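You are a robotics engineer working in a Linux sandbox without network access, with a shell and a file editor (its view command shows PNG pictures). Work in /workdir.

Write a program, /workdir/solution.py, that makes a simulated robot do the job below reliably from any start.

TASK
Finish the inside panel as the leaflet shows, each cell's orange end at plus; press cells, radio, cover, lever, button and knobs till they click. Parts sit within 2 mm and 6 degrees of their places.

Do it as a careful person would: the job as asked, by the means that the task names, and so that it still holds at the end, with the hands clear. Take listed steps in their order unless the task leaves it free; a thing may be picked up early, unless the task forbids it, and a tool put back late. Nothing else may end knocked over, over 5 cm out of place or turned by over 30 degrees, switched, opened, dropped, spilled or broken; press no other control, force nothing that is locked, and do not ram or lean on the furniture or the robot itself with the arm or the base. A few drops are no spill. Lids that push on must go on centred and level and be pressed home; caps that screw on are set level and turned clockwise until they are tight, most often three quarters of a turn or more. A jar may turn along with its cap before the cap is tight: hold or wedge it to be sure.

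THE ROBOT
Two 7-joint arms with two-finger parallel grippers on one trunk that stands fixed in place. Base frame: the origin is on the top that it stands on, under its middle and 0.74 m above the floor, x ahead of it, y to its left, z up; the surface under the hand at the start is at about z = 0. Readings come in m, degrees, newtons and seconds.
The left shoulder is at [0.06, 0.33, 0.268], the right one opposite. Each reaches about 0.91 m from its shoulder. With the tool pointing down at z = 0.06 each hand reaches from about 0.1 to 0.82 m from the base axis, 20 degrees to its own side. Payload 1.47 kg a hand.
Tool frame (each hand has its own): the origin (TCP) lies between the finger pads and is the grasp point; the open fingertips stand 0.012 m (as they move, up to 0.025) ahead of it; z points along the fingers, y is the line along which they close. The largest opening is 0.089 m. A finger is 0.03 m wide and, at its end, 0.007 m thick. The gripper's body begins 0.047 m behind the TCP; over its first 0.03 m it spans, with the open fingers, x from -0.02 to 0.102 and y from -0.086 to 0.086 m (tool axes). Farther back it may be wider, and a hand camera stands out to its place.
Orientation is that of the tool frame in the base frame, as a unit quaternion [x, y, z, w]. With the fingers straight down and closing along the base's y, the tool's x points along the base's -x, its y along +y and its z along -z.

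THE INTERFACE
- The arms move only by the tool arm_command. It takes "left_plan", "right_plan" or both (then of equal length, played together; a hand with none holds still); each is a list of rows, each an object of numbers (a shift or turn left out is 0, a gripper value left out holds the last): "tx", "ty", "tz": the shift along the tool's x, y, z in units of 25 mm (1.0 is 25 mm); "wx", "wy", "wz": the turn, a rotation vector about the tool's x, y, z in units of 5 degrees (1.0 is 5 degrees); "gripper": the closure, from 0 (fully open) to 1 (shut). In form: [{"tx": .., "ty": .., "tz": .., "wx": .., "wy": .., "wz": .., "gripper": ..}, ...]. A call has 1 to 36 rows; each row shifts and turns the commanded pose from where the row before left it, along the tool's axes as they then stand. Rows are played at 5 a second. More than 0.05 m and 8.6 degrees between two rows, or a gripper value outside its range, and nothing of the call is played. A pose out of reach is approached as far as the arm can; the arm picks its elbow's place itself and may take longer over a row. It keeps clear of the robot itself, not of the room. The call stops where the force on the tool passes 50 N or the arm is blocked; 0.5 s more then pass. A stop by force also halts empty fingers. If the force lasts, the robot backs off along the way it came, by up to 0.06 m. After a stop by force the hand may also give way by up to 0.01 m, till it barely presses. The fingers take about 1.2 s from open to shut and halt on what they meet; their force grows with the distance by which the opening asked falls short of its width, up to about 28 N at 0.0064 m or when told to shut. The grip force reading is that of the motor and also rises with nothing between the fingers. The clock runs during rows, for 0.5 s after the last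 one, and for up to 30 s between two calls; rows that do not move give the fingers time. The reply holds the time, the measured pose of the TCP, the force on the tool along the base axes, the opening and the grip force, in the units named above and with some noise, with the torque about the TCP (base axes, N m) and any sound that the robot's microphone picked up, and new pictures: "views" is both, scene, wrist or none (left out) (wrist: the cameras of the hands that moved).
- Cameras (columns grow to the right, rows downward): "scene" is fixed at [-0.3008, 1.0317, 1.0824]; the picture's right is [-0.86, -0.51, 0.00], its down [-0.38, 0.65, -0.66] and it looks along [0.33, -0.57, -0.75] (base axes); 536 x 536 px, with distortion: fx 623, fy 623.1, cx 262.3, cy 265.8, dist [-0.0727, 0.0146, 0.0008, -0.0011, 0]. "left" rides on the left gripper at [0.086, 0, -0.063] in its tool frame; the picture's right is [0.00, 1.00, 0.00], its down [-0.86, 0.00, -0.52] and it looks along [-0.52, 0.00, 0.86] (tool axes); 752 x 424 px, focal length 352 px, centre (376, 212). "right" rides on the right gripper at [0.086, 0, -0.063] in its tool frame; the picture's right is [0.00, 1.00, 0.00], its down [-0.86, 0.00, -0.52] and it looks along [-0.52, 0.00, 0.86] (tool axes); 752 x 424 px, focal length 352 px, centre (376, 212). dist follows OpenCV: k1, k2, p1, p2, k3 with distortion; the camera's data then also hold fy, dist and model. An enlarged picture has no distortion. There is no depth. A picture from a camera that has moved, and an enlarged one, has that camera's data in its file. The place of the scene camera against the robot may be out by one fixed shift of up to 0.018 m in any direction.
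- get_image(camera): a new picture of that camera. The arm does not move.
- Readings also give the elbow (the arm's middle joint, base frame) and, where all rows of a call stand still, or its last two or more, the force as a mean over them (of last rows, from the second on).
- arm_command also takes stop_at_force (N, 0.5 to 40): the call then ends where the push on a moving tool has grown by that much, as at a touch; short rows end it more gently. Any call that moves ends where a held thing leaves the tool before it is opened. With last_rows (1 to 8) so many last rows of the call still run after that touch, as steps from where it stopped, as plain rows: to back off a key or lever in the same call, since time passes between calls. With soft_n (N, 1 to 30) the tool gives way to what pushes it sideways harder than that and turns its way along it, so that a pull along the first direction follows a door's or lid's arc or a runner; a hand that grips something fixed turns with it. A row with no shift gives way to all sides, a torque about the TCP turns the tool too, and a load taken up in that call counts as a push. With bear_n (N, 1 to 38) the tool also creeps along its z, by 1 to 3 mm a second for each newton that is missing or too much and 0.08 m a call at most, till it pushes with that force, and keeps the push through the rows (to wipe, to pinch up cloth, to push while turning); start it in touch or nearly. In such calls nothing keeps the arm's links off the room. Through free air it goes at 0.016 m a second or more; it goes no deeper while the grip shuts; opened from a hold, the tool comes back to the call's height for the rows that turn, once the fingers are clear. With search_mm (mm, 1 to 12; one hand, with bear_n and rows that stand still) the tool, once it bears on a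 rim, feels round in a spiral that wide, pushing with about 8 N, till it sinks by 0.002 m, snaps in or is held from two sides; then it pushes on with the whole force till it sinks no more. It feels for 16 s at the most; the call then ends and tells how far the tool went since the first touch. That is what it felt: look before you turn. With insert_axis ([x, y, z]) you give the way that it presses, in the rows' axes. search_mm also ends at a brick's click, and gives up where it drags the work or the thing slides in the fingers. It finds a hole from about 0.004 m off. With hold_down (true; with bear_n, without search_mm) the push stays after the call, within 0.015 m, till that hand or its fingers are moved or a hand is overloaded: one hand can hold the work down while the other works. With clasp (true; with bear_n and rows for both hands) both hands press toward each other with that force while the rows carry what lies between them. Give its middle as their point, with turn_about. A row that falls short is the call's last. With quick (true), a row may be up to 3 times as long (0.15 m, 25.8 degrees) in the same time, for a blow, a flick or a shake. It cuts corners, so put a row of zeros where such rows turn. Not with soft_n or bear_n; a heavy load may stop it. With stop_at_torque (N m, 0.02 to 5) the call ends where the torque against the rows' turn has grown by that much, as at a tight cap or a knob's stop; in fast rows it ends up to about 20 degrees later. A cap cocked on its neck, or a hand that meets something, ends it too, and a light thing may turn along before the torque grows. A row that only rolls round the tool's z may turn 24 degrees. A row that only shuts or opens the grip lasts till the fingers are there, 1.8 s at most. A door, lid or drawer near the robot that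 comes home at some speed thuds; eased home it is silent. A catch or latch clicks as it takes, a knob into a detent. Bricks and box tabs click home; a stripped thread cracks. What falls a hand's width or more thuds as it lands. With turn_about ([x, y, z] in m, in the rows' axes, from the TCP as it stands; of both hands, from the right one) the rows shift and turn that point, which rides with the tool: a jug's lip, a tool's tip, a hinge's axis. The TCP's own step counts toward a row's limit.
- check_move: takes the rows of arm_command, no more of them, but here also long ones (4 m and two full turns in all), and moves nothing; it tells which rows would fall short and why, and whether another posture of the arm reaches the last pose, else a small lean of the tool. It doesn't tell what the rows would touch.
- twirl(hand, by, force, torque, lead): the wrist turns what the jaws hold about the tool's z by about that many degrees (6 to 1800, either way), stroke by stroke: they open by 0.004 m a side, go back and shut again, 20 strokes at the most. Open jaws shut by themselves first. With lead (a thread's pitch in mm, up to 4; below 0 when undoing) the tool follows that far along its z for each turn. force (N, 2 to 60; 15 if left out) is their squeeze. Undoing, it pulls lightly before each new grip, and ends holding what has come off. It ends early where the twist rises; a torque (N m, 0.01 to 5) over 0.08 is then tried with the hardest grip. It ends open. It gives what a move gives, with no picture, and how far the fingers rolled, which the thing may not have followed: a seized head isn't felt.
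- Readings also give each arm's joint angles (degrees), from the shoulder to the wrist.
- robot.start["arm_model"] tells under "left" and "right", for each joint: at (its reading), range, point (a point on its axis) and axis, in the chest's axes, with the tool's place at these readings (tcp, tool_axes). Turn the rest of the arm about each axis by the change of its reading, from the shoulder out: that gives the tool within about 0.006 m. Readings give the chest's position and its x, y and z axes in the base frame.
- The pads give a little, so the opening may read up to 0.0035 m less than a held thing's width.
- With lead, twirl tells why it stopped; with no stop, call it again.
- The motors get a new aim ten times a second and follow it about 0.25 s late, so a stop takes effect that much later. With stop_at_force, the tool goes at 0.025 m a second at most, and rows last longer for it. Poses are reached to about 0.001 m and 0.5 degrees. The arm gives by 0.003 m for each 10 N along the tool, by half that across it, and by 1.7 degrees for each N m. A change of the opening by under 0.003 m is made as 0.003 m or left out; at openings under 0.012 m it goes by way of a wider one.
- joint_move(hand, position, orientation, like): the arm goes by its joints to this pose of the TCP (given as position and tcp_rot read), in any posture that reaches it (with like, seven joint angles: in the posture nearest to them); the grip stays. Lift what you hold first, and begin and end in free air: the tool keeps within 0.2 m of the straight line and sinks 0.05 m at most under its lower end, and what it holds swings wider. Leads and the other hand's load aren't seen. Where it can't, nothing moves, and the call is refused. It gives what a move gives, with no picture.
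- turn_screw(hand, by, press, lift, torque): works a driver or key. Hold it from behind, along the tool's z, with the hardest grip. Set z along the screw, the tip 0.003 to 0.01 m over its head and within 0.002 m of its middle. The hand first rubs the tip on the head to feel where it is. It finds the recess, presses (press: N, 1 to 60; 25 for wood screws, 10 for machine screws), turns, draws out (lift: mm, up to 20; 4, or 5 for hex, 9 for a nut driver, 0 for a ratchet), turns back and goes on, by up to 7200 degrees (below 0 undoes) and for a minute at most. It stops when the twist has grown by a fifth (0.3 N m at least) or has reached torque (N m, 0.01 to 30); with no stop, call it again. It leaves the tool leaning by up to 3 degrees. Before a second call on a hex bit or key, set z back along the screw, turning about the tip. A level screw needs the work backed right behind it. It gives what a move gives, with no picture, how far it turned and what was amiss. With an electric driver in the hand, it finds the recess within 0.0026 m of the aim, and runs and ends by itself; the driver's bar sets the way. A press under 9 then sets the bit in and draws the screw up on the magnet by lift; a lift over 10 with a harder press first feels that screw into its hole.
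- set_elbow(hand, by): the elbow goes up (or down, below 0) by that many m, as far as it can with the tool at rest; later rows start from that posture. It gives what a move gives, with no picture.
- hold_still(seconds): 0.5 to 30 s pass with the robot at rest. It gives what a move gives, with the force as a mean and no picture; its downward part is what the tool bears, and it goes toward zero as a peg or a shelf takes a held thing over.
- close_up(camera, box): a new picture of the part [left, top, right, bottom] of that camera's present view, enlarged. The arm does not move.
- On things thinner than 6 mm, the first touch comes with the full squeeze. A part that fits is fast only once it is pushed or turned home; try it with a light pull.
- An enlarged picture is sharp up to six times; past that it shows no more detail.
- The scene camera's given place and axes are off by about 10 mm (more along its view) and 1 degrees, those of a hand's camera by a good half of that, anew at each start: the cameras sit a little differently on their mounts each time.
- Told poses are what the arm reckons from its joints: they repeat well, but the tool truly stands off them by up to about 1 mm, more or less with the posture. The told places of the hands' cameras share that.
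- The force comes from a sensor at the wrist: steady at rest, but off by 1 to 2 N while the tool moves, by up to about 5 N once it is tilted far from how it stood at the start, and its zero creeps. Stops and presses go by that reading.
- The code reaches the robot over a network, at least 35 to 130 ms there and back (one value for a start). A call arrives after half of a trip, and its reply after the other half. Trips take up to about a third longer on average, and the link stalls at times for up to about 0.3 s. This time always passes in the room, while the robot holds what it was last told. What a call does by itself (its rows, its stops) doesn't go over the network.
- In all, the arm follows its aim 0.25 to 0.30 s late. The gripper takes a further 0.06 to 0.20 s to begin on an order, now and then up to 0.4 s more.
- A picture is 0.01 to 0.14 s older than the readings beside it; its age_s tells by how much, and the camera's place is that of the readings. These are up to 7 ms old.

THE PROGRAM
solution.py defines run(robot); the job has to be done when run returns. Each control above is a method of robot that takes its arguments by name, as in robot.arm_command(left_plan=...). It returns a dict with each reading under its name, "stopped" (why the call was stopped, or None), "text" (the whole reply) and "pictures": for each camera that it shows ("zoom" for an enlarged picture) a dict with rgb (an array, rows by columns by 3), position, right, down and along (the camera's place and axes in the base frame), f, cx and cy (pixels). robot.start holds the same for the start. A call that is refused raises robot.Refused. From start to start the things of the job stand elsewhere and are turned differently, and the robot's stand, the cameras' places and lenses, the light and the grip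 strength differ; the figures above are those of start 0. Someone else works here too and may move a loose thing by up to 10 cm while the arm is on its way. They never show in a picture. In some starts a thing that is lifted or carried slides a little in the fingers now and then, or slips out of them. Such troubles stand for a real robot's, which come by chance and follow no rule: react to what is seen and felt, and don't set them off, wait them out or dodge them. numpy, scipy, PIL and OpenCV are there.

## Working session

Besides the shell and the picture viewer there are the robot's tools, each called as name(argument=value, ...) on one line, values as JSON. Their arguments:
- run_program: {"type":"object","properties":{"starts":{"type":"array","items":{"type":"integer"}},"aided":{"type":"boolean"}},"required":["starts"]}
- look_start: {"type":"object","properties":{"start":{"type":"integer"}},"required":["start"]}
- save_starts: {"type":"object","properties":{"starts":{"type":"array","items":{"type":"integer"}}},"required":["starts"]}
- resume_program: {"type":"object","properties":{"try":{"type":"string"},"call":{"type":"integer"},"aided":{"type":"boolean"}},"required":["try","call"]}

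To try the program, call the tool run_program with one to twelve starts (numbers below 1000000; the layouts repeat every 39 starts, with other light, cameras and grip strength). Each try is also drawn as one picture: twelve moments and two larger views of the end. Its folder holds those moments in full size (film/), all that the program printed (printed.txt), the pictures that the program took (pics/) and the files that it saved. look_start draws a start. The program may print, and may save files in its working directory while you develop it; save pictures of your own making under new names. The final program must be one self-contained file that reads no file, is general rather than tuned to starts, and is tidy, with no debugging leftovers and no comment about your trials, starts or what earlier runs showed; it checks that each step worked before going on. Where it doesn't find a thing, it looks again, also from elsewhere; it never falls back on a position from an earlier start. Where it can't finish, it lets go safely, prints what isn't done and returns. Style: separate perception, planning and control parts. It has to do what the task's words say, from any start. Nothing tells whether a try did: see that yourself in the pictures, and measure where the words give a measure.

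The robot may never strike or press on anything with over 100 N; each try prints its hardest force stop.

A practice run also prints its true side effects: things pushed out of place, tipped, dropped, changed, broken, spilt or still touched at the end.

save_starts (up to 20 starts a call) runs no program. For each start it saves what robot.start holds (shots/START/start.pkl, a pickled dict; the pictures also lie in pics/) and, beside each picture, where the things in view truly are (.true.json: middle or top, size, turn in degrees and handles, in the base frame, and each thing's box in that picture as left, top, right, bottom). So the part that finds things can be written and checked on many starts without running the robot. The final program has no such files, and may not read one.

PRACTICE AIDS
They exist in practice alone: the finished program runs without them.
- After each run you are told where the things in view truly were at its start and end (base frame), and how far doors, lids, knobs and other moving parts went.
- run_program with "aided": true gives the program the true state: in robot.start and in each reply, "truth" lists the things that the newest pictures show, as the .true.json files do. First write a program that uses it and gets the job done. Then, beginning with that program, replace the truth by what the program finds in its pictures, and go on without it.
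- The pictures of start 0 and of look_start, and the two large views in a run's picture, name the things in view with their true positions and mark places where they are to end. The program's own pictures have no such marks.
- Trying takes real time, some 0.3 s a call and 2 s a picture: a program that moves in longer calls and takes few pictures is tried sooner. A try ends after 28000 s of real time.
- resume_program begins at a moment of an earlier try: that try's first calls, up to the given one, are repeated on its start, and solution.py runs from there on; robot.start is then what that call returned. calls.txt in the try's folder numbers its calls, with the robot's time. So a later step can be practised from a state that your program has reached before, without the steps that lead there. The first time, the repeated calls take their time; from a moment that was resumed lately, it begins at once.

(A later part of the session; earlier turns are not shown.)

```bash
cd /workdir && cat dev/p1.txt | tail -40; pgrep -af t_plan; wc -l src/*.py
```

```text
0
4 | radi R c18 t0 w28 [344  59] | carr R c20 t30 w58 [ 423 -478] | cell R c27 t15 w14 [ 104 -509] | cell R c19 t30 w14 [  89 -555]
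5 | butt L c20 t0 w21 [185 411]
7 | butt L c23 t0 w21 [101 466]
9
11 | butt R c24 t15 w8 [185 241]
13 | cell R c19 t5 w14 [ 223 -473] | cell R c20 t5 w14 [ 197 -513]
18 | radi L c20 t30 w28 [300  -3] | priv L c25 t0 w8 [141 214]
24 | butt R c20 t15 w21 [158 253] | thum L c22 t45 w27 [169 318]
   191 src/a_geometry.py
    57 src/b1_hand.py
   186 src/b2_parts.py
   106 src/b3_arm.py
   127 src/b4_world.py
   191 src/c1_fit.py
   128 src/c2_chart.py
   278 src/c3_parts.py
    67 src/d1_grips.py
   192 src/d2_room.py
   280 src/d3_moves.py
   127 src/e1_rig.py
    62 src/e2_mover.py
   192 src/e3_scout.py
   186 src/e4_fitter.py
    90 src/f_job.py
  2460 total
```

```bash
cd /workdir && cat src/e4_fitter.py src/f_job.py
```

```text
# ======================================================================================
# Control: taking, passing, inserting and pressing
# ======================================================================================

class Fitter:
    """The work of the hands on one part."""

    def __init__(self, scout):
        self.scout, self.mover, self.rig = scout, scout.mover, scout.rig
        self.planner, self.world = scout.planner, scout.world

    def held(self, hand):
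        """The pose of the part in this hand."""
        return self.rig.tool(hand) @ self.world.loads[hand].in_tool

    def look_at_load(self, hand):
        load = self.world.loads[hand]
        view = self.scout.look(hand, carry(self.held(hand), load.kind.shape.corners), 8)
        load.in_tool = find_in_hand(view, view.tool, load)

    def close_on(self, stand):
        """Shuts the fingers and tells whether they hold the faces that they were meant to."""
        self.rig.set_gap(stand.hand, 0, pause=1)
        return abs(self.world.gaps[stand.hand] - stand.grip.width + 0.3) < 1.3

    def feel_for_cradle(self, stand):
        """A cell lies deep between two ribs: the half shut fingertips touch down on them."""
        hand = stand.hand
        self.rig.set_gap(hand, stand.grip.width + 3.5)
        self.rig.slide(hand, shift(z=-1.2) @ stand.tool, step=0.7, stop_at_force=3.5)
        self.rig.slide(hand, shift(z=0.4) @ self.rig.tool(hand))

    def take(self, thing, stand):
        """Lifts a loose part."""
        self.mover.take_up(stand)
        self.mover.check(stand, stand.tool, *stand.lift(stand.tool))
        hand, kind = stand.hand, thing.kind
        seen = confirm(self.scout.look_at_table(hand, thing, 12), thing)
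        if seen is not None and norm(carry(seen, kind.shape.corners) - thing.corners).max() > 3.5:
            thing.pose = seen
            raise Setback(f'the {kind.name} lies a little otherwise than it seemed')
        self.world.things.remove(thing)
        if seen is None:
            self.world.lose(kind, thing.pose)
            raise Setback(f'the {kind.name} is not where it was')
        try:
            stand = replace(stand, part=seen)
            target = shift(z=2.0 if kind is CELL else 0.0) @ stand.tool
            self.mover.reach(stand, target @ shift(z=-APPROACH * 0.6))
            self.mover.reach(stand, target, step=4, tolerance=2.2, stop_at_force=6)
            if kind is CELL:
                self.feel_for_cradle(stand)
            if not self.close_on(stand):
                self.planner.refused.append((hand, stand.tool))
                raise Setback(f'the fingers missed the {kind.name}')
        except Setback:
            self.rig.set_gap(hand, stand.opened)
            self.mover.withdraw(hand, APPROACH)
            self.world.lose(kind, seen)
            raise
        self.world.loads[hand] = Load(kind, inverse(self.rig.tool(hand)) @ seen, self.world.gaps[hand])
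        self.rig.slide(hand, *stand.lift(self.rig.tool(hand)), step=10, pause=1)
        self.look_at_load(hand)

    def exchange(self, giver, taker):
        """Passes a part from one hand to the other."""
        load = self.world.loads[giver.hand]
        self.mover.take_up(giver)
        self.mover.take_up(taker)
        view = self.scout.look(taker.hand, carry(self.held(giver.hand), load.kind.shape.corners), 10)
        tool = self.rig.tool(giver.hand)
        taker = replace(taker, part=tool @ find_in_hand(view, tool, load, slack=2.5))
        try:
            self.mover.reach(taker, taker.tool @ shift(z=-APPROACH * 0.6))
            self.mover.reach(taker, taker.tool, step=4, tolerance=2.2, stop_at_force=4)
            if not self.close_on(taker):
                raise Setback(f'the {taker.hand} hand missed the {load.kind.name}')
        except Setback:
            self.planner.refused.append((taker.hand, taker.tool))
            self.rig.set_gap(taker.hand, taker.opened)
            self.mover.withdraw(taker.hand, APPROACH, up=0)
            raise
        self.world.loads[giver.hand] = None
        self.world.loads[taker.hand] = Load(load.kind, inverse(self.rig.tool(taker.hand)) @ taker.part,
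                                            self.world.gaps[taker.hand])
        try:
            self.rig.set_gap(giver.hand, giver.opened, pause=1)
        finally:
            self.mover.withdraw(giver.hand, APPROACH, up=0)
        self.look_at_load(taker.hand)

    def let_go(self, stand):
        self.world.loads[stand.hand] = None
        self.rig.set_gap(stand.hand, stand.opened, pause=1)
        self.mover.withdraw(stand.hand)

    def set_down(self, hand):
        """Lays the load on the mat, to be taken anew."""
        stand, kind = self.planner.plan_set_down(hand), self.world.loads[hand].kind
        self.mover.take_up(stand)
        self.rig.slide(hand, shift(z=stand.short - 1) @ stand.tool, step=2, stop_at_force=3)
        self.world.things.append(Patch.of(kind, self.held(hand)))
        self.let_go(stand)

    def aim(self, stand):
        """Looks at the part and at its socket from just above; the stand comes back with the exact seat."""
        hand, load, world = stand.hand, self.world.loads[stand.hand], self.world
        kind, seat = load.kind, inverse(world.housing.pose) @ stand.part
        self.mover.reach(stand, shift(z=kind.lead + 16) @ stand.tool)
        around = np.r_[carry(self.held(hand), kind.shape.corners), carry(stand.part, kind.shape.corners),
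                       carry(world.housing.pose, block((-35, 35), (seat[1, 3],), (0,)))]
        views = [self.scout.look(hand), self.scout.look(hand, around, 6)]
        before, load.in_tool = load.in_tool, find_in_hand(views[1], views[1].tool, load)
        if not np.less(apart(before, load.in_tool), (2.5, 5)).all():
            raise Setback(f'the {kind.name} has moved in the fingers')
        for view in views:
            view.blockers += [(kind.shape, view.tool @ load.in_tool), (POCKET_WALLS, world.housing.pose @ SUNKEN)]
        housing, part = find_socket(views, world.housing.pose, seat, next(iter(world.home(kind.base)), None))
        world.place_housing(housing)
        return replace(stand, part=part, grip=Grip(inverse(load.in_tool), load.width))

    def lower(self, stand):
        """Brings the part into its socket as far as the fingers may; returns its height over the seat."""
        hand, kind = stand.hand, self.world.loads[stand.hand].kind
        clicks = self.rig.clicks

        def height():
            return (self.held(hand) - stand.part)[2, 3]

        def push(force, beyond, step):
            self.rig.slide(hand, shift(z=stand.short - beyond) @ stand.tool, step=step, stop_at_force=force)

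        self.mover.reach(stand, shift(z=kind.lead + 3) @ stand.tool, step=8, tolerance=2)
        push(6, 0 if stand.short else 3, 1.5)
        if height() > max(kind.lead - 2.5, stand.short + 1):
            down = (self.rig.tool(hand)[:3, :3].T @ -Z).tolist()
            self.rig.play(hand, [np.zeros(6)] * 4, bear_n=6, search_mm=3.5, insert_axis=down)
            if height() > kind.lead - 2.5:
                raise Setback(f'the {kind.name} did not find its socket')
            stand = replace(stand, part=shift(*(self.held(hand) - stand.part)[:2, 3]) @ stand.part)
        wants_click = kind.clicks and not stand.short and self.rig.clicks == clicks
        if height() > stand.short + 1 or wants_click:
            push(18, 1 if stand.short else 7, 1.5)
        if height() > max(stand.short + 2, 0.6 * kind.lead):
            raise Setback(f'the {kind.name} jammed in its socket')
        return height()

    def insert(self, stand):
        """Puts the load into its seat and sees to it that it is home."""
        hand, kind = stand.hand, self.world.loads[stand.hand].kind
        self.mover.take_up(stand)
        clicks = self.rig.clicks
        try:
            stand = self.aim(stand)
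            height = self.lower(stand)
        except Setback:
            self.rig.slide(hand, shift(z=kind.lead + HOVER) @ stand.tool, step=6)
            raise
        thing = Thing(kind.shape, stand.part, kind, seat=inverse(self.world.housing.pose) @ stand.part)
        self.world.things.append(thing)
        self.let_go(stand)
        if height > 1.2 or (kind.clicks and self.rig.clicks == clicks):
            self.press(thing, clicks)

    def adopt(self, thing, seat):
        """Presses home a part that has fallen squarely into a seat."""
        thing.seat, thing.pose = seat, self.world.housing.pose @ seat
        self.press(thing, self.rig.clicks)

    def press(self, thing, clicks):
        """Presses a part home with the shut fingertips, ever harder until it clicks."""
        kind, stand = thing.kind, self.planner.plan_press(thing)
        self.mover.take_up(stand)
        self.mover.reach(stand, shift(z=kind.loose[-1] + 8) @ stand.tool)
        for force, step in ((14, 2), (28, 2), (40, 2), (40, 4)) if kind.clicks else ((8, 2), (22, 2)):
            self.rig.slide(stand.hand, shift(z=-3 - 0.4 * force) @ stand.tool, step=step, stop_at_force=force)
            height = (self.rig.tool(stand.hand) - stand.tool)[2, 3]
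            if (self.rig.clicks > clicks or not kind.clicks) and height < 1.5:
                break
        self.mover.withdraw(stand.hand)
        if abs(height) > 2.2:
            self.world.things.remove(thing)
            self.world.lose(kind, thing.pose)
            raise Setback(f'the {kind.name} is not home')
        if kind.clicks and self.rig.clicks == clicks:
            print(f'The {kind.name} is down on its seat, but no click was heard.')
# ======================================================================================
# The job
# ======================================================================================

class Job:
    MOVES = 30                  # the most that are spent on one part

    def __init__(self, robot):
        self.world = World(robot.start)
        self.rig, self.planner = Rig(robot, self.world), Planner(self.world)
        self.mover = Mover(self.rig, self.planner)
        self.scout = Scout(self.mover)
        self.fitter = Fitter(self.scout)
        self.adopted = False    # whether the part in work was last pressed where it had fallen
        self.fresh_starts = 4

    def holder(self):
        return next((hand for hand, load in self.world.loads.items() if load), None)

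    def get_bearings(self):
        for hand in OTHER:
            tool = self.rig.tool(hand)
            self.rig.slide(hand, shift(z=max(0, 330 - tool[2, 3])) @ tool, step=40)
        for _ in range(3):
            self.scout.survey()
            if self.world.housing and self.world.with_shape(EASEL):
                return
        if not self.world.housing:
            raise GiveUp('the housing is nowhere to be seen')

    def fetch(self, kind, place):
        thing = self.scout.find(kind)
        seat = None if self.adopted else seat_under(kind, thing.pose, self.world)
        self.adopted = seat is not None
        if self.adopted:
            self.fitter.adopt(thing, seat)
        elif stand := self.planner.plan_take(thing, place):
            self.fitter.take(thing, stand)
        elif self.fresh_starts:
            self.fresh_starts, self.planner.refused = self.fresh_starts - 1, []
            self.scout.survey()
        else:
            raise GiveUp(f'no way was found to take the {kind.name}')

    def advance(self, kind):
        """The next move that brings a part nearer to its seat."""
        hand, place = self.holder(), self.world.housing.pose @ self.world.free_seats(kind)[0]
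        if not hand:
            self.fetch(kind, place)
        elif not self.world.loads[hand].sound:
            self.fitter.set_down(hand)
        elif stand := self.planner.plan_put(hand, place):
            self.fitter.insert(stand)
        elif stands := self.planner.plan_exchange(hand, place):
            self.fitter.exchange(*stands)
        else:
            self.fitter.set_down(hand)

    def install(self, kind):
        """Fills one more seat of the kind."""
        before, self.planner.refused, self.adopted = len(self.world.home(kind)), [], False
        for _ in range(self.MOVES):
            try:
                self.advance(kind)
            except Setback as setback:
                print(f'Trying again: {setback}.')
            if len(self.world.home(kind)) > before:
                return
        raise GiveUp(f'the {kind.name} could not be fitted')

    def finish(self):
        """Leaves the hands empty and clear."""
        for step in (lambda: self.holder() and self.fitter.set_down(self.holder()), self.mover.park) * 2:
            with contextlib.suppress(Setback):
                step()


def run(robot):
    job = Job(robot)
    try:
        job.get_bearings()
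        for kind in STEPS:
            while job.world.free_seats(kind):
                job.install(kind)
        print('All parts are fitted.')
    except (GiveUp, Setback) as reason:
        missing = [kind.name for kind in STEPS if job.world.free_seats(kind)]
        print(f'Stopped, as {reason}. Not fitted: {", ".join(missing)}.')
    finally:
        job.finish()
```

```bash
cd /workdir && cat src/d3_moves.py
```

```text
# ======================================================================================
# Planning: which hand takes a part, how, and whether it passes it to the other
# ======================================================================================

APPROACH, LIFT, HOVER = 60.0, 55.0, 30.0
EXCHANGE_COST = 7.0


@dataclass(eq=False)
class Stand:
    """One hand at the part: where the part is, and the arm's posture before it goes straight there."""
    hand: str
    grip: Grip
    part: np.ndarray
    opened: float
    before: np.ndarray = None
    rest: np.ndarray = None     # the posture of the other arm meanwhile
    cost: float = 0.0
    short: float = 0.0          # how far above its seat the fingers have to let the part go
    rise: float = LIFT          # how much of a lift goes straight up; the rest goes back along the fingers

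    @property
    def tool(self):
        return self.part @ self.grip.tool

    def lift(self, tool):
        """The poses through which the part is lifted."""
        raised = shift(z=self.rise) @ tool
        return [raised, raised @ shift(z=self.rise - LIFT)]


class Planner:
    def __init__(self, world):
        self.world = world
        self.refused = []       # (hand, tool pose) that turned out not to work

    def rests(self, hand):
        """Postures in which an idle arm is out of the way, the usual one first."""
        swing = SIDE[hand] * self.world.arms[hand].sense
        return np.array([[swing * out, -8, 0, 108, 0, 64, 0] for out in (85, 35, 105)], float)

    def on_tool(self, hand, gap=None):
        load = self.world.loads[hand]
        balls = hand_balls(self.world.gaps[hand] if gap is None else gap)
        return np.r_[balls, load_balls(load.kind, load.in_tool)] if load else balls

    def space(self, hand, others=None, gap=None):
        """The room of an arm while the other stands as it does, or in one of the given postures."""
        other = OTHER[hand]
        others = self.world.postures[other][None] if others is None else others
        return Space(self.world.arms[hand], self.on_tool(hand, gap), self.world.things + self.world.bounds,
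                     self.world.arms[other].balls(others, self.on_tool(other)))

    def allowed(self, hand, tool):
        return not any(hand == whose and all(np.less(apart(tool, bad), (12, 10))) for whose, bad in self.refused)

    def reachable(self, hand, stands, way, aloft=False):
        """Those of the stands that the arm can take up along way(stand), its last pose coming first."""
        foot = self.world.arms[hand].foot
        stands = [stand for stand in stands if norm(stand.tool[:2, 3] - foot[:2]) < 900 and self.allowed(hand, stand.tool)]
        if not stands:
            return []
        rests = self.rests(OTHER[hand])
        space = self.space(hand, rests, max(stand.opened for stand in stands))
        found = zip(stands, *space.stands([way(stand) for stand in stands], aloft))
        done = [replace(stand, hand=hand, before=path[-1], rest=rests[rest], cost=stand.cost + cost)
                for stand, path, cost, rest in found if cost < np.inf]
        return sorted(done, key=lambda stand: stand.cost)

    def take_options(self, thing, grips):
        """The grips whose fingertips have room at the part as it lies, as stands, the most promising first."""
        relief = Relief(self.world.besides(thing), finger_room=1)
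        tools = thing.pose @ np.array([grip.tool for grip in grips])
        tilts = tilt_of(-tools[:, :3, 2])
        usable = (tilts < 65) & relief.may_admit(tools, np.array([grip.width for grip in grips]))
        by_a_foot = any(norm(thing.middle - arm.foot) < 150 for arm in self.world.arms.values())
        rise = LIFT if not by_a_foot else 15 if thing.kind in (CELL, SPINDLE) else 5
        stands = [Stand('', grips[k], thing.pose, 0.0, cost=grips[k].cost + tilts[k] / 20 + (tilts[k] / 45) ** 4, rise=rise)
                  for k in np.flatnonzero(usable)]
        return relief, sorted(stands, key=lambda stand: stand.cost)

    def takes(self, relief, options, hands, wanted=lambda stand: True, batch=16):
        """Yields lists of stands in which the hands can take the part, one stand for each way of turning the tool."""
        seen, found = set(), []
        for stand in options:
            key = (stand.grip.tool[:3, :3] * 5).round().astype(int).tobytes()
            if key in seen:
                continue
            width = stand.grip.width
            by = next((by for by in (14, 9, 5) if relief.admits(stand.tool, width, wider(width, by), APPROACH)), 0)
            if by and wanted(stand):
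                seen.add(key)
                found.append(replace(stand, opened=wider(width, by), cost=stand.cost + 6 / by))
            if len(found) == batch:
                yield [taken for hand in hands for taken in self.reachable(hand, found, self.way_to_take)]
                found = []
        yield [taken for hand in hands for taken in self.reachable(hand, found, self.way_to_take)]

    @staticmethod
    def way_to_take(stand):
        return [stand.tool, *stand.lift(stand.tool), stand.tool @ shift(z=-APPROACH)]

    def put_options(self, kind, seat, grips):
        """For each grip the stands in which the fingertips have room when the part is about to go home."""
        relief = Relief(self.world.things, finger_room=0)
        held, widths = np.array([grip.tool for grip in grips]), np.array([grip.width for grip in grips])
        options = {}
        for part in seat @ kind.turns[::3 if kind is BUTTON else 1]:
            tools = shift(z=kind.loose[-1]) @ part @ held
            tilts = tilt_of(-tools[:, :3, 2])
            for k in np.flatnonzero((tilts < 47) & relief.may_admit(tools, widths)):
                cost = grips[k].cost + tilts[k] / 7 + (tilts[k] / 33) ** 4
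                options.setdefault(grips[k], []).append(Stand('', grips[k], part, wider(widths[k], 4), cost=cost))
        return relief, options

    @staticmethod
    def lowest(kind, relief, stand):
        """The stand with the lowest height at which the hand has room to let the part go, or None."""
        for short in kind.loose:
            if relief.admits(shift(z=short) @ stand.tool, stand.grip.width, stand.opened, 30):
                return replace(stand, short=short, cost=stand.cost + (short - kind.loose[0]) / 2)
        return None

    def puts(self, kind, relief, stands, hand):
        stands = [stand for stand in (self.lowest(kind, relief, stand) for stand in stands) if stand]
        return self.reachable(hand, stands, lambda stand: [shift(z=z) @ stand.tool for z in (stand.short, kind.lead + HOVER)])

    def best_puts(self, kind, relief, options, hand, count=10):
        """The best stands at the seat for one hand, with grips that differ."""
        stands = sorted(itertools.chain(*options.values()), key=lambda stand: stand.cost)
        found = {}
        for k in range(0, min(len(stands), 480), 60):
            for stand in self.puts(kind, relief, stands[k:k + 60], hand):
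                found.setdefault(stand.grip, stand)
            if len(found) >= count:
                break
        return sorted(found.values(), key=lambda stand: stand.cost)[:3 * count]

    def plan_take(self, thing, seat):
        """The stand in which to take a part so that it can reach its seat, or None."""
        kind, grips = thing.kind, grips_of(thing.kind)
        relief, options = self.take_options(thing, grips)
        at_seat, put_options = self.put_options(kind, seat, grips)
        best = None
        direct = sorted((stand for stand in options if stand.grip in put_options),
                        key=lambda stand: stand.cost + min(put.cost for put in put_options[stand.grip]))
        for takes in itertools.islice(self.takes(relief, direct, OTHER, lambda stand: any(
                self.lowest(kind, at_seat, put) for put in put_options[stand.grip])), 8):
            for hand in OTHER:
                mine = {take.grip: take for take in takes if take.hand == hand}
                for put in self.puts(kind, at_seat, [put for grip in mine for put in put_options[grip]], hand):
                    cost = mine[put.grip].cost + put.cost
                    if not best or cost < best.cost:
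                        best = replace(mine[put.grip], cost=cost)
            if best:
                break
        if best and best.cost < 2 * grips[0].cost + EXCHANGE_COST + 4:
            return best
        for hand in OTHER:
            for put in self.best_puts(kind, at_seat, put_options, OTHER[hand])[:12]:
                worth = [stand for stand in options if not best or stand.cost + put.cost + EXCHANGE_COST < best.cost]
                for takes in itertools.islice(self.takes(relief, worth[:1500], [hand],
                                                         lambda stand: side_by_side(stand.grip, put.grip)), 4):
                    cost = takes[0].cost + put.cost + EXCHANGE_COST if takes else np.inf
                    if cost < (best.cost if best else np.inf):
                        best = replace(takes[0], cost=cost)
                    if takes:
                        break
        return best or next((min(takes, key=lambda stand: stand.cost)
                             for takes in self.takes(relief, options, OTHER) if takes), None)

    def plan_put(self, hand, seat):
        """The stand in which this hand brings its load to the seat, or None."""
        load = self.world.loads[hand]
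        grip = Grip(inverse(load.in_tool), load.width)
        relief, options = self.put_options(load.kind, seat, [grip])
        return next(iter(self.puts(load.kind, relief, options.get(grip, []), hand)), None)

    def plan_exchange(self, hand, seat):
        """Two stands, the giver's and the taker's, that bring the load nearer to its seat; or None."""
        load, other = self.world.loads[hand], OTHER[hand]
        giving, grips = Grip(inverse(load.in_tool), load.width), grips_of(load.kind)
        relief, options = self.put_options(load.kind, seat, grips)
        beside = {grip: options[grip] for grip in list(options)[:600] if side_by_side(giving, grip)}
        meetings = (self.meeting(hand, giving, put.grip) for put in self.best_puts(load.kind, relief, beside, other)[:6])
        return next(filter(None, meetings), None)

    def meeting(self, hand, giving, taking):
        """Where in the air two hands can hold a part together."""
        other, random = OTHER[hand], np.random.default_rng(len(self.refused))
        parts = np.tile(np.eye(4), (6000, 1, 1))
        parts[:, :3, :3] = Rotation.random(len(parts), random_state=random).as_matrix()
        parts[:, :3, 3] = random.uniform((200, -200, 130), (360, 200, 300), (len(parts), 3))
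        ease = sum((parts @ grip.tool)[:, :3, 2] @ (0.3, -0.8 * SIDE[whose], -1)
                   for whose, grip in ((hand, giving), (other, taking)))
        parts = parts[np.argsort(-ease)[:150]]
        paths, costs = {}, parts[:, 2, 3] / 100
        for whose, grip in ((hand, giving), (other, taking)):
            space = self.space(whose, self.rests(OTHER[whose])[:1], wider(grip.width, 10))
            ways = [[part @ grip.tool, part @ grip.tool @ shift(z=-APPROACH)] for part in parts]
            paths[whose], cost, _ = space.stands(ways, hand_too=True)
            costs = costs + np.where([self.allowed(whose, way[0]) for way in ways], cost, np.inf)
        for k in np.argsort(costs)[:np.isfinite(costs).sum()]:
            balls = [self.world.arms[whose].balls(paths[whose][k][:1], hand_balls(FULL_GAP)) for whose in (hand, other)]
            if all(ball_gap(centres[:, links < 7], radii[links < 7], *rest[:2]) > 40
                   for (centres, radii, links), rest in (balls, balls[::-1])):
                return (Stand(hand, giving, parts[k], wider(giving.width, 8), paths[hand][k][0], self.rests(other)[0]),
                        Stand(other, taking, parts[k], wider(taking.width, 8), paths[other][k][1]))
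        return None

    def plan_set_down(self, hand):
        """The stand in which to lay the load on a free place of the mat that both hands reach well, or None."""
        load = self.world.loads[hand]
        kind, grip = load.kind, Grip(inverse(load.in_tool), load.width)
        relief, opened = Relief(self.world.things, finger_room=3), wider(load.width, 8)
        room = ndimage.distance_transform_edt(relief.heights[::5, ::5] == 0) * 5
        places = [place for place in lattice((100, -450, 0), (520, 450, 0), 30)
                  if cv2.pointPolygonTest(self.world.table.astype(np.float32), tuple(place[:2]), True) > 90]

        def unease(place):
            crowding = max(0, kind.shape.radius + 60 - room[tuple(relief.cell(place) // 5)])
            return crowding * 10 + sum(abs(norm(place - arm.foot) - 420) for arm in self.world.arms.values())

        stands = []
        for place, rest, spin in itertools.product(sorted(places, key=unease)[:12:4], resting_poses(kind), kind.turns):
            tilt = tilt_of(-(rest @ spin @ grip.tool)[:3, 2])
            cost = unease(place) / 100 + tilt / 15 + tilt_of(rest[:3, 2]) / 90
            stands += [Stand('', grip, shift(*place) @ turn(Z, yaw) @ rest @ spin, opened, cost=cost)
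                       for yaw in range(0, 360, 45) if tilt < 65]
        for short in (0, 3, 8, 15):
            fitting = (replace(stand, short=short) for stand in sorted(stands, key=lambda stand: stand.cost)
                       if relief.admits(shift(z=short) @ stand.tool, load.width, opened))
            if found := self.reachable(hand, list(itertools.islice(fitting, 120)), lambda stand: [
                    stand.tool, stand.tool @ shift(z=-APPROACH), shift(z=LIFT) @ stand.tool]):
                return found[0]
        return None

    def handiest(self, stands, way, aloft=False):
        """The stand that either hand takes up most easily from where it is, or None."""
        found = [stand for hand in OTHER if not self.world.loads[hand] for stand in self.reachable(hand, stands, way, aloft)]
        return min(found, default=None, key=lambda stand: stand.cost + norm(
            (stand.before - self.world.postures[stand.hand]) * JOINT_WEIGHTS) / 80)

    def plan_press(self, thing):
        """The stand in which the shut fingertips rest on the top of a part that is home, or None."""
        relief = Relief(self.world.besides(thing), finger_room=0)
        under = carry(thing.pose, lattice((-4, -4, 0), (4, 4, 0), 1))[:, :2]
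        top = max(solid.roof(thing.pose, under).max() for solid in thing.shape.solids)
        over = pose(np.r_[thing.pose[:2, 3], top], self.world.housing.pose[:3, :3])
        stands = [Stand('', Grip(turn(Z, yaw) @ DOWN @ shift(z=-tip_reach(0)), 0), over, 0.0, cost=bool(yaw % 180) * 1.5)
                  for yaw in range(0, 360, 90)]
        stands = [stand for stand in stands if relief.admits(shift(z=1) @ stand.tool, 0, 0)] or stands
        return self.handiest(stands, lambda stand: [stand.tool, shift(z=thing.kind.loose[-1] + HOVER) @ stand.tool])

    def in_sight(self, patch, eye):
        """Whether nothing known stands between a camera and the patch."""
        points = np.r_[patch.corners[patch.corners[:, 2] > 0], [patch.middle]]
        return not any(thing.shape.hides(carry(inverse(thing.pose), points), carry(inverse(thing.pose), eye), -8).any()
                       for thing in self.world.things if thing.shape in (MAST, ARM_FOOT, EASEL)
                       and thing.shape.distance(carry(inverse(thing.pose), points)).min() > 8)

    def plan_look(self, patch):
        """A stand with a slanting view of the patch, from another side than before; or None."""
        stands = []
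        for heading, lean, distance in itertools.product(range(0, 360, 30), (5, -10, 20), (260, 360)):
            tool = shift(*patch.middle) @ turn(Z, heading) @ DOWN @ turn(Y, lean) @ shift(*-carry(CAMERA, distance * Z))
            eye = carry(tool, CAMERA[:3, 3])
            side = unit((eye - patch.middle)[:2])
            cost = sum(10 * max(0, side @ look) for look in patch.looks) - 14 * abs(side @ patch.toward)
            if self.in_sight(patch, eye):
                stands.append(Stand('', Grip(tool, FULL_GAP), np.eye(4), FULL_GAP,
                                    cost=cost + abs(lean - 5) / 10 + distance / 70))
        return self.handiest(stands, lambda stand: [stand.tool], aloft=True)

    def plan_overview(self, hand, bearing):
        """The stand from which a hand's camera looks down on a sector of the table, or None."""
        over = shift(*self.world.arms[hand].foot) @ turn(Z, bearing * SIDE[hand]) @ shift(420, 0, 440)
        tool = over @ turn(Y, 13) @ turn(Z, -90) @ turn(X, 180) @ inverse(CAMERA)
        stand = Stand(hand, Grip(tool, FULL_GAP), np.eye(4), FULL_GAP)
        return next(iter(self.reachable(hand, [stand], lambda stand: [tool], aloft=True)), None)
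```

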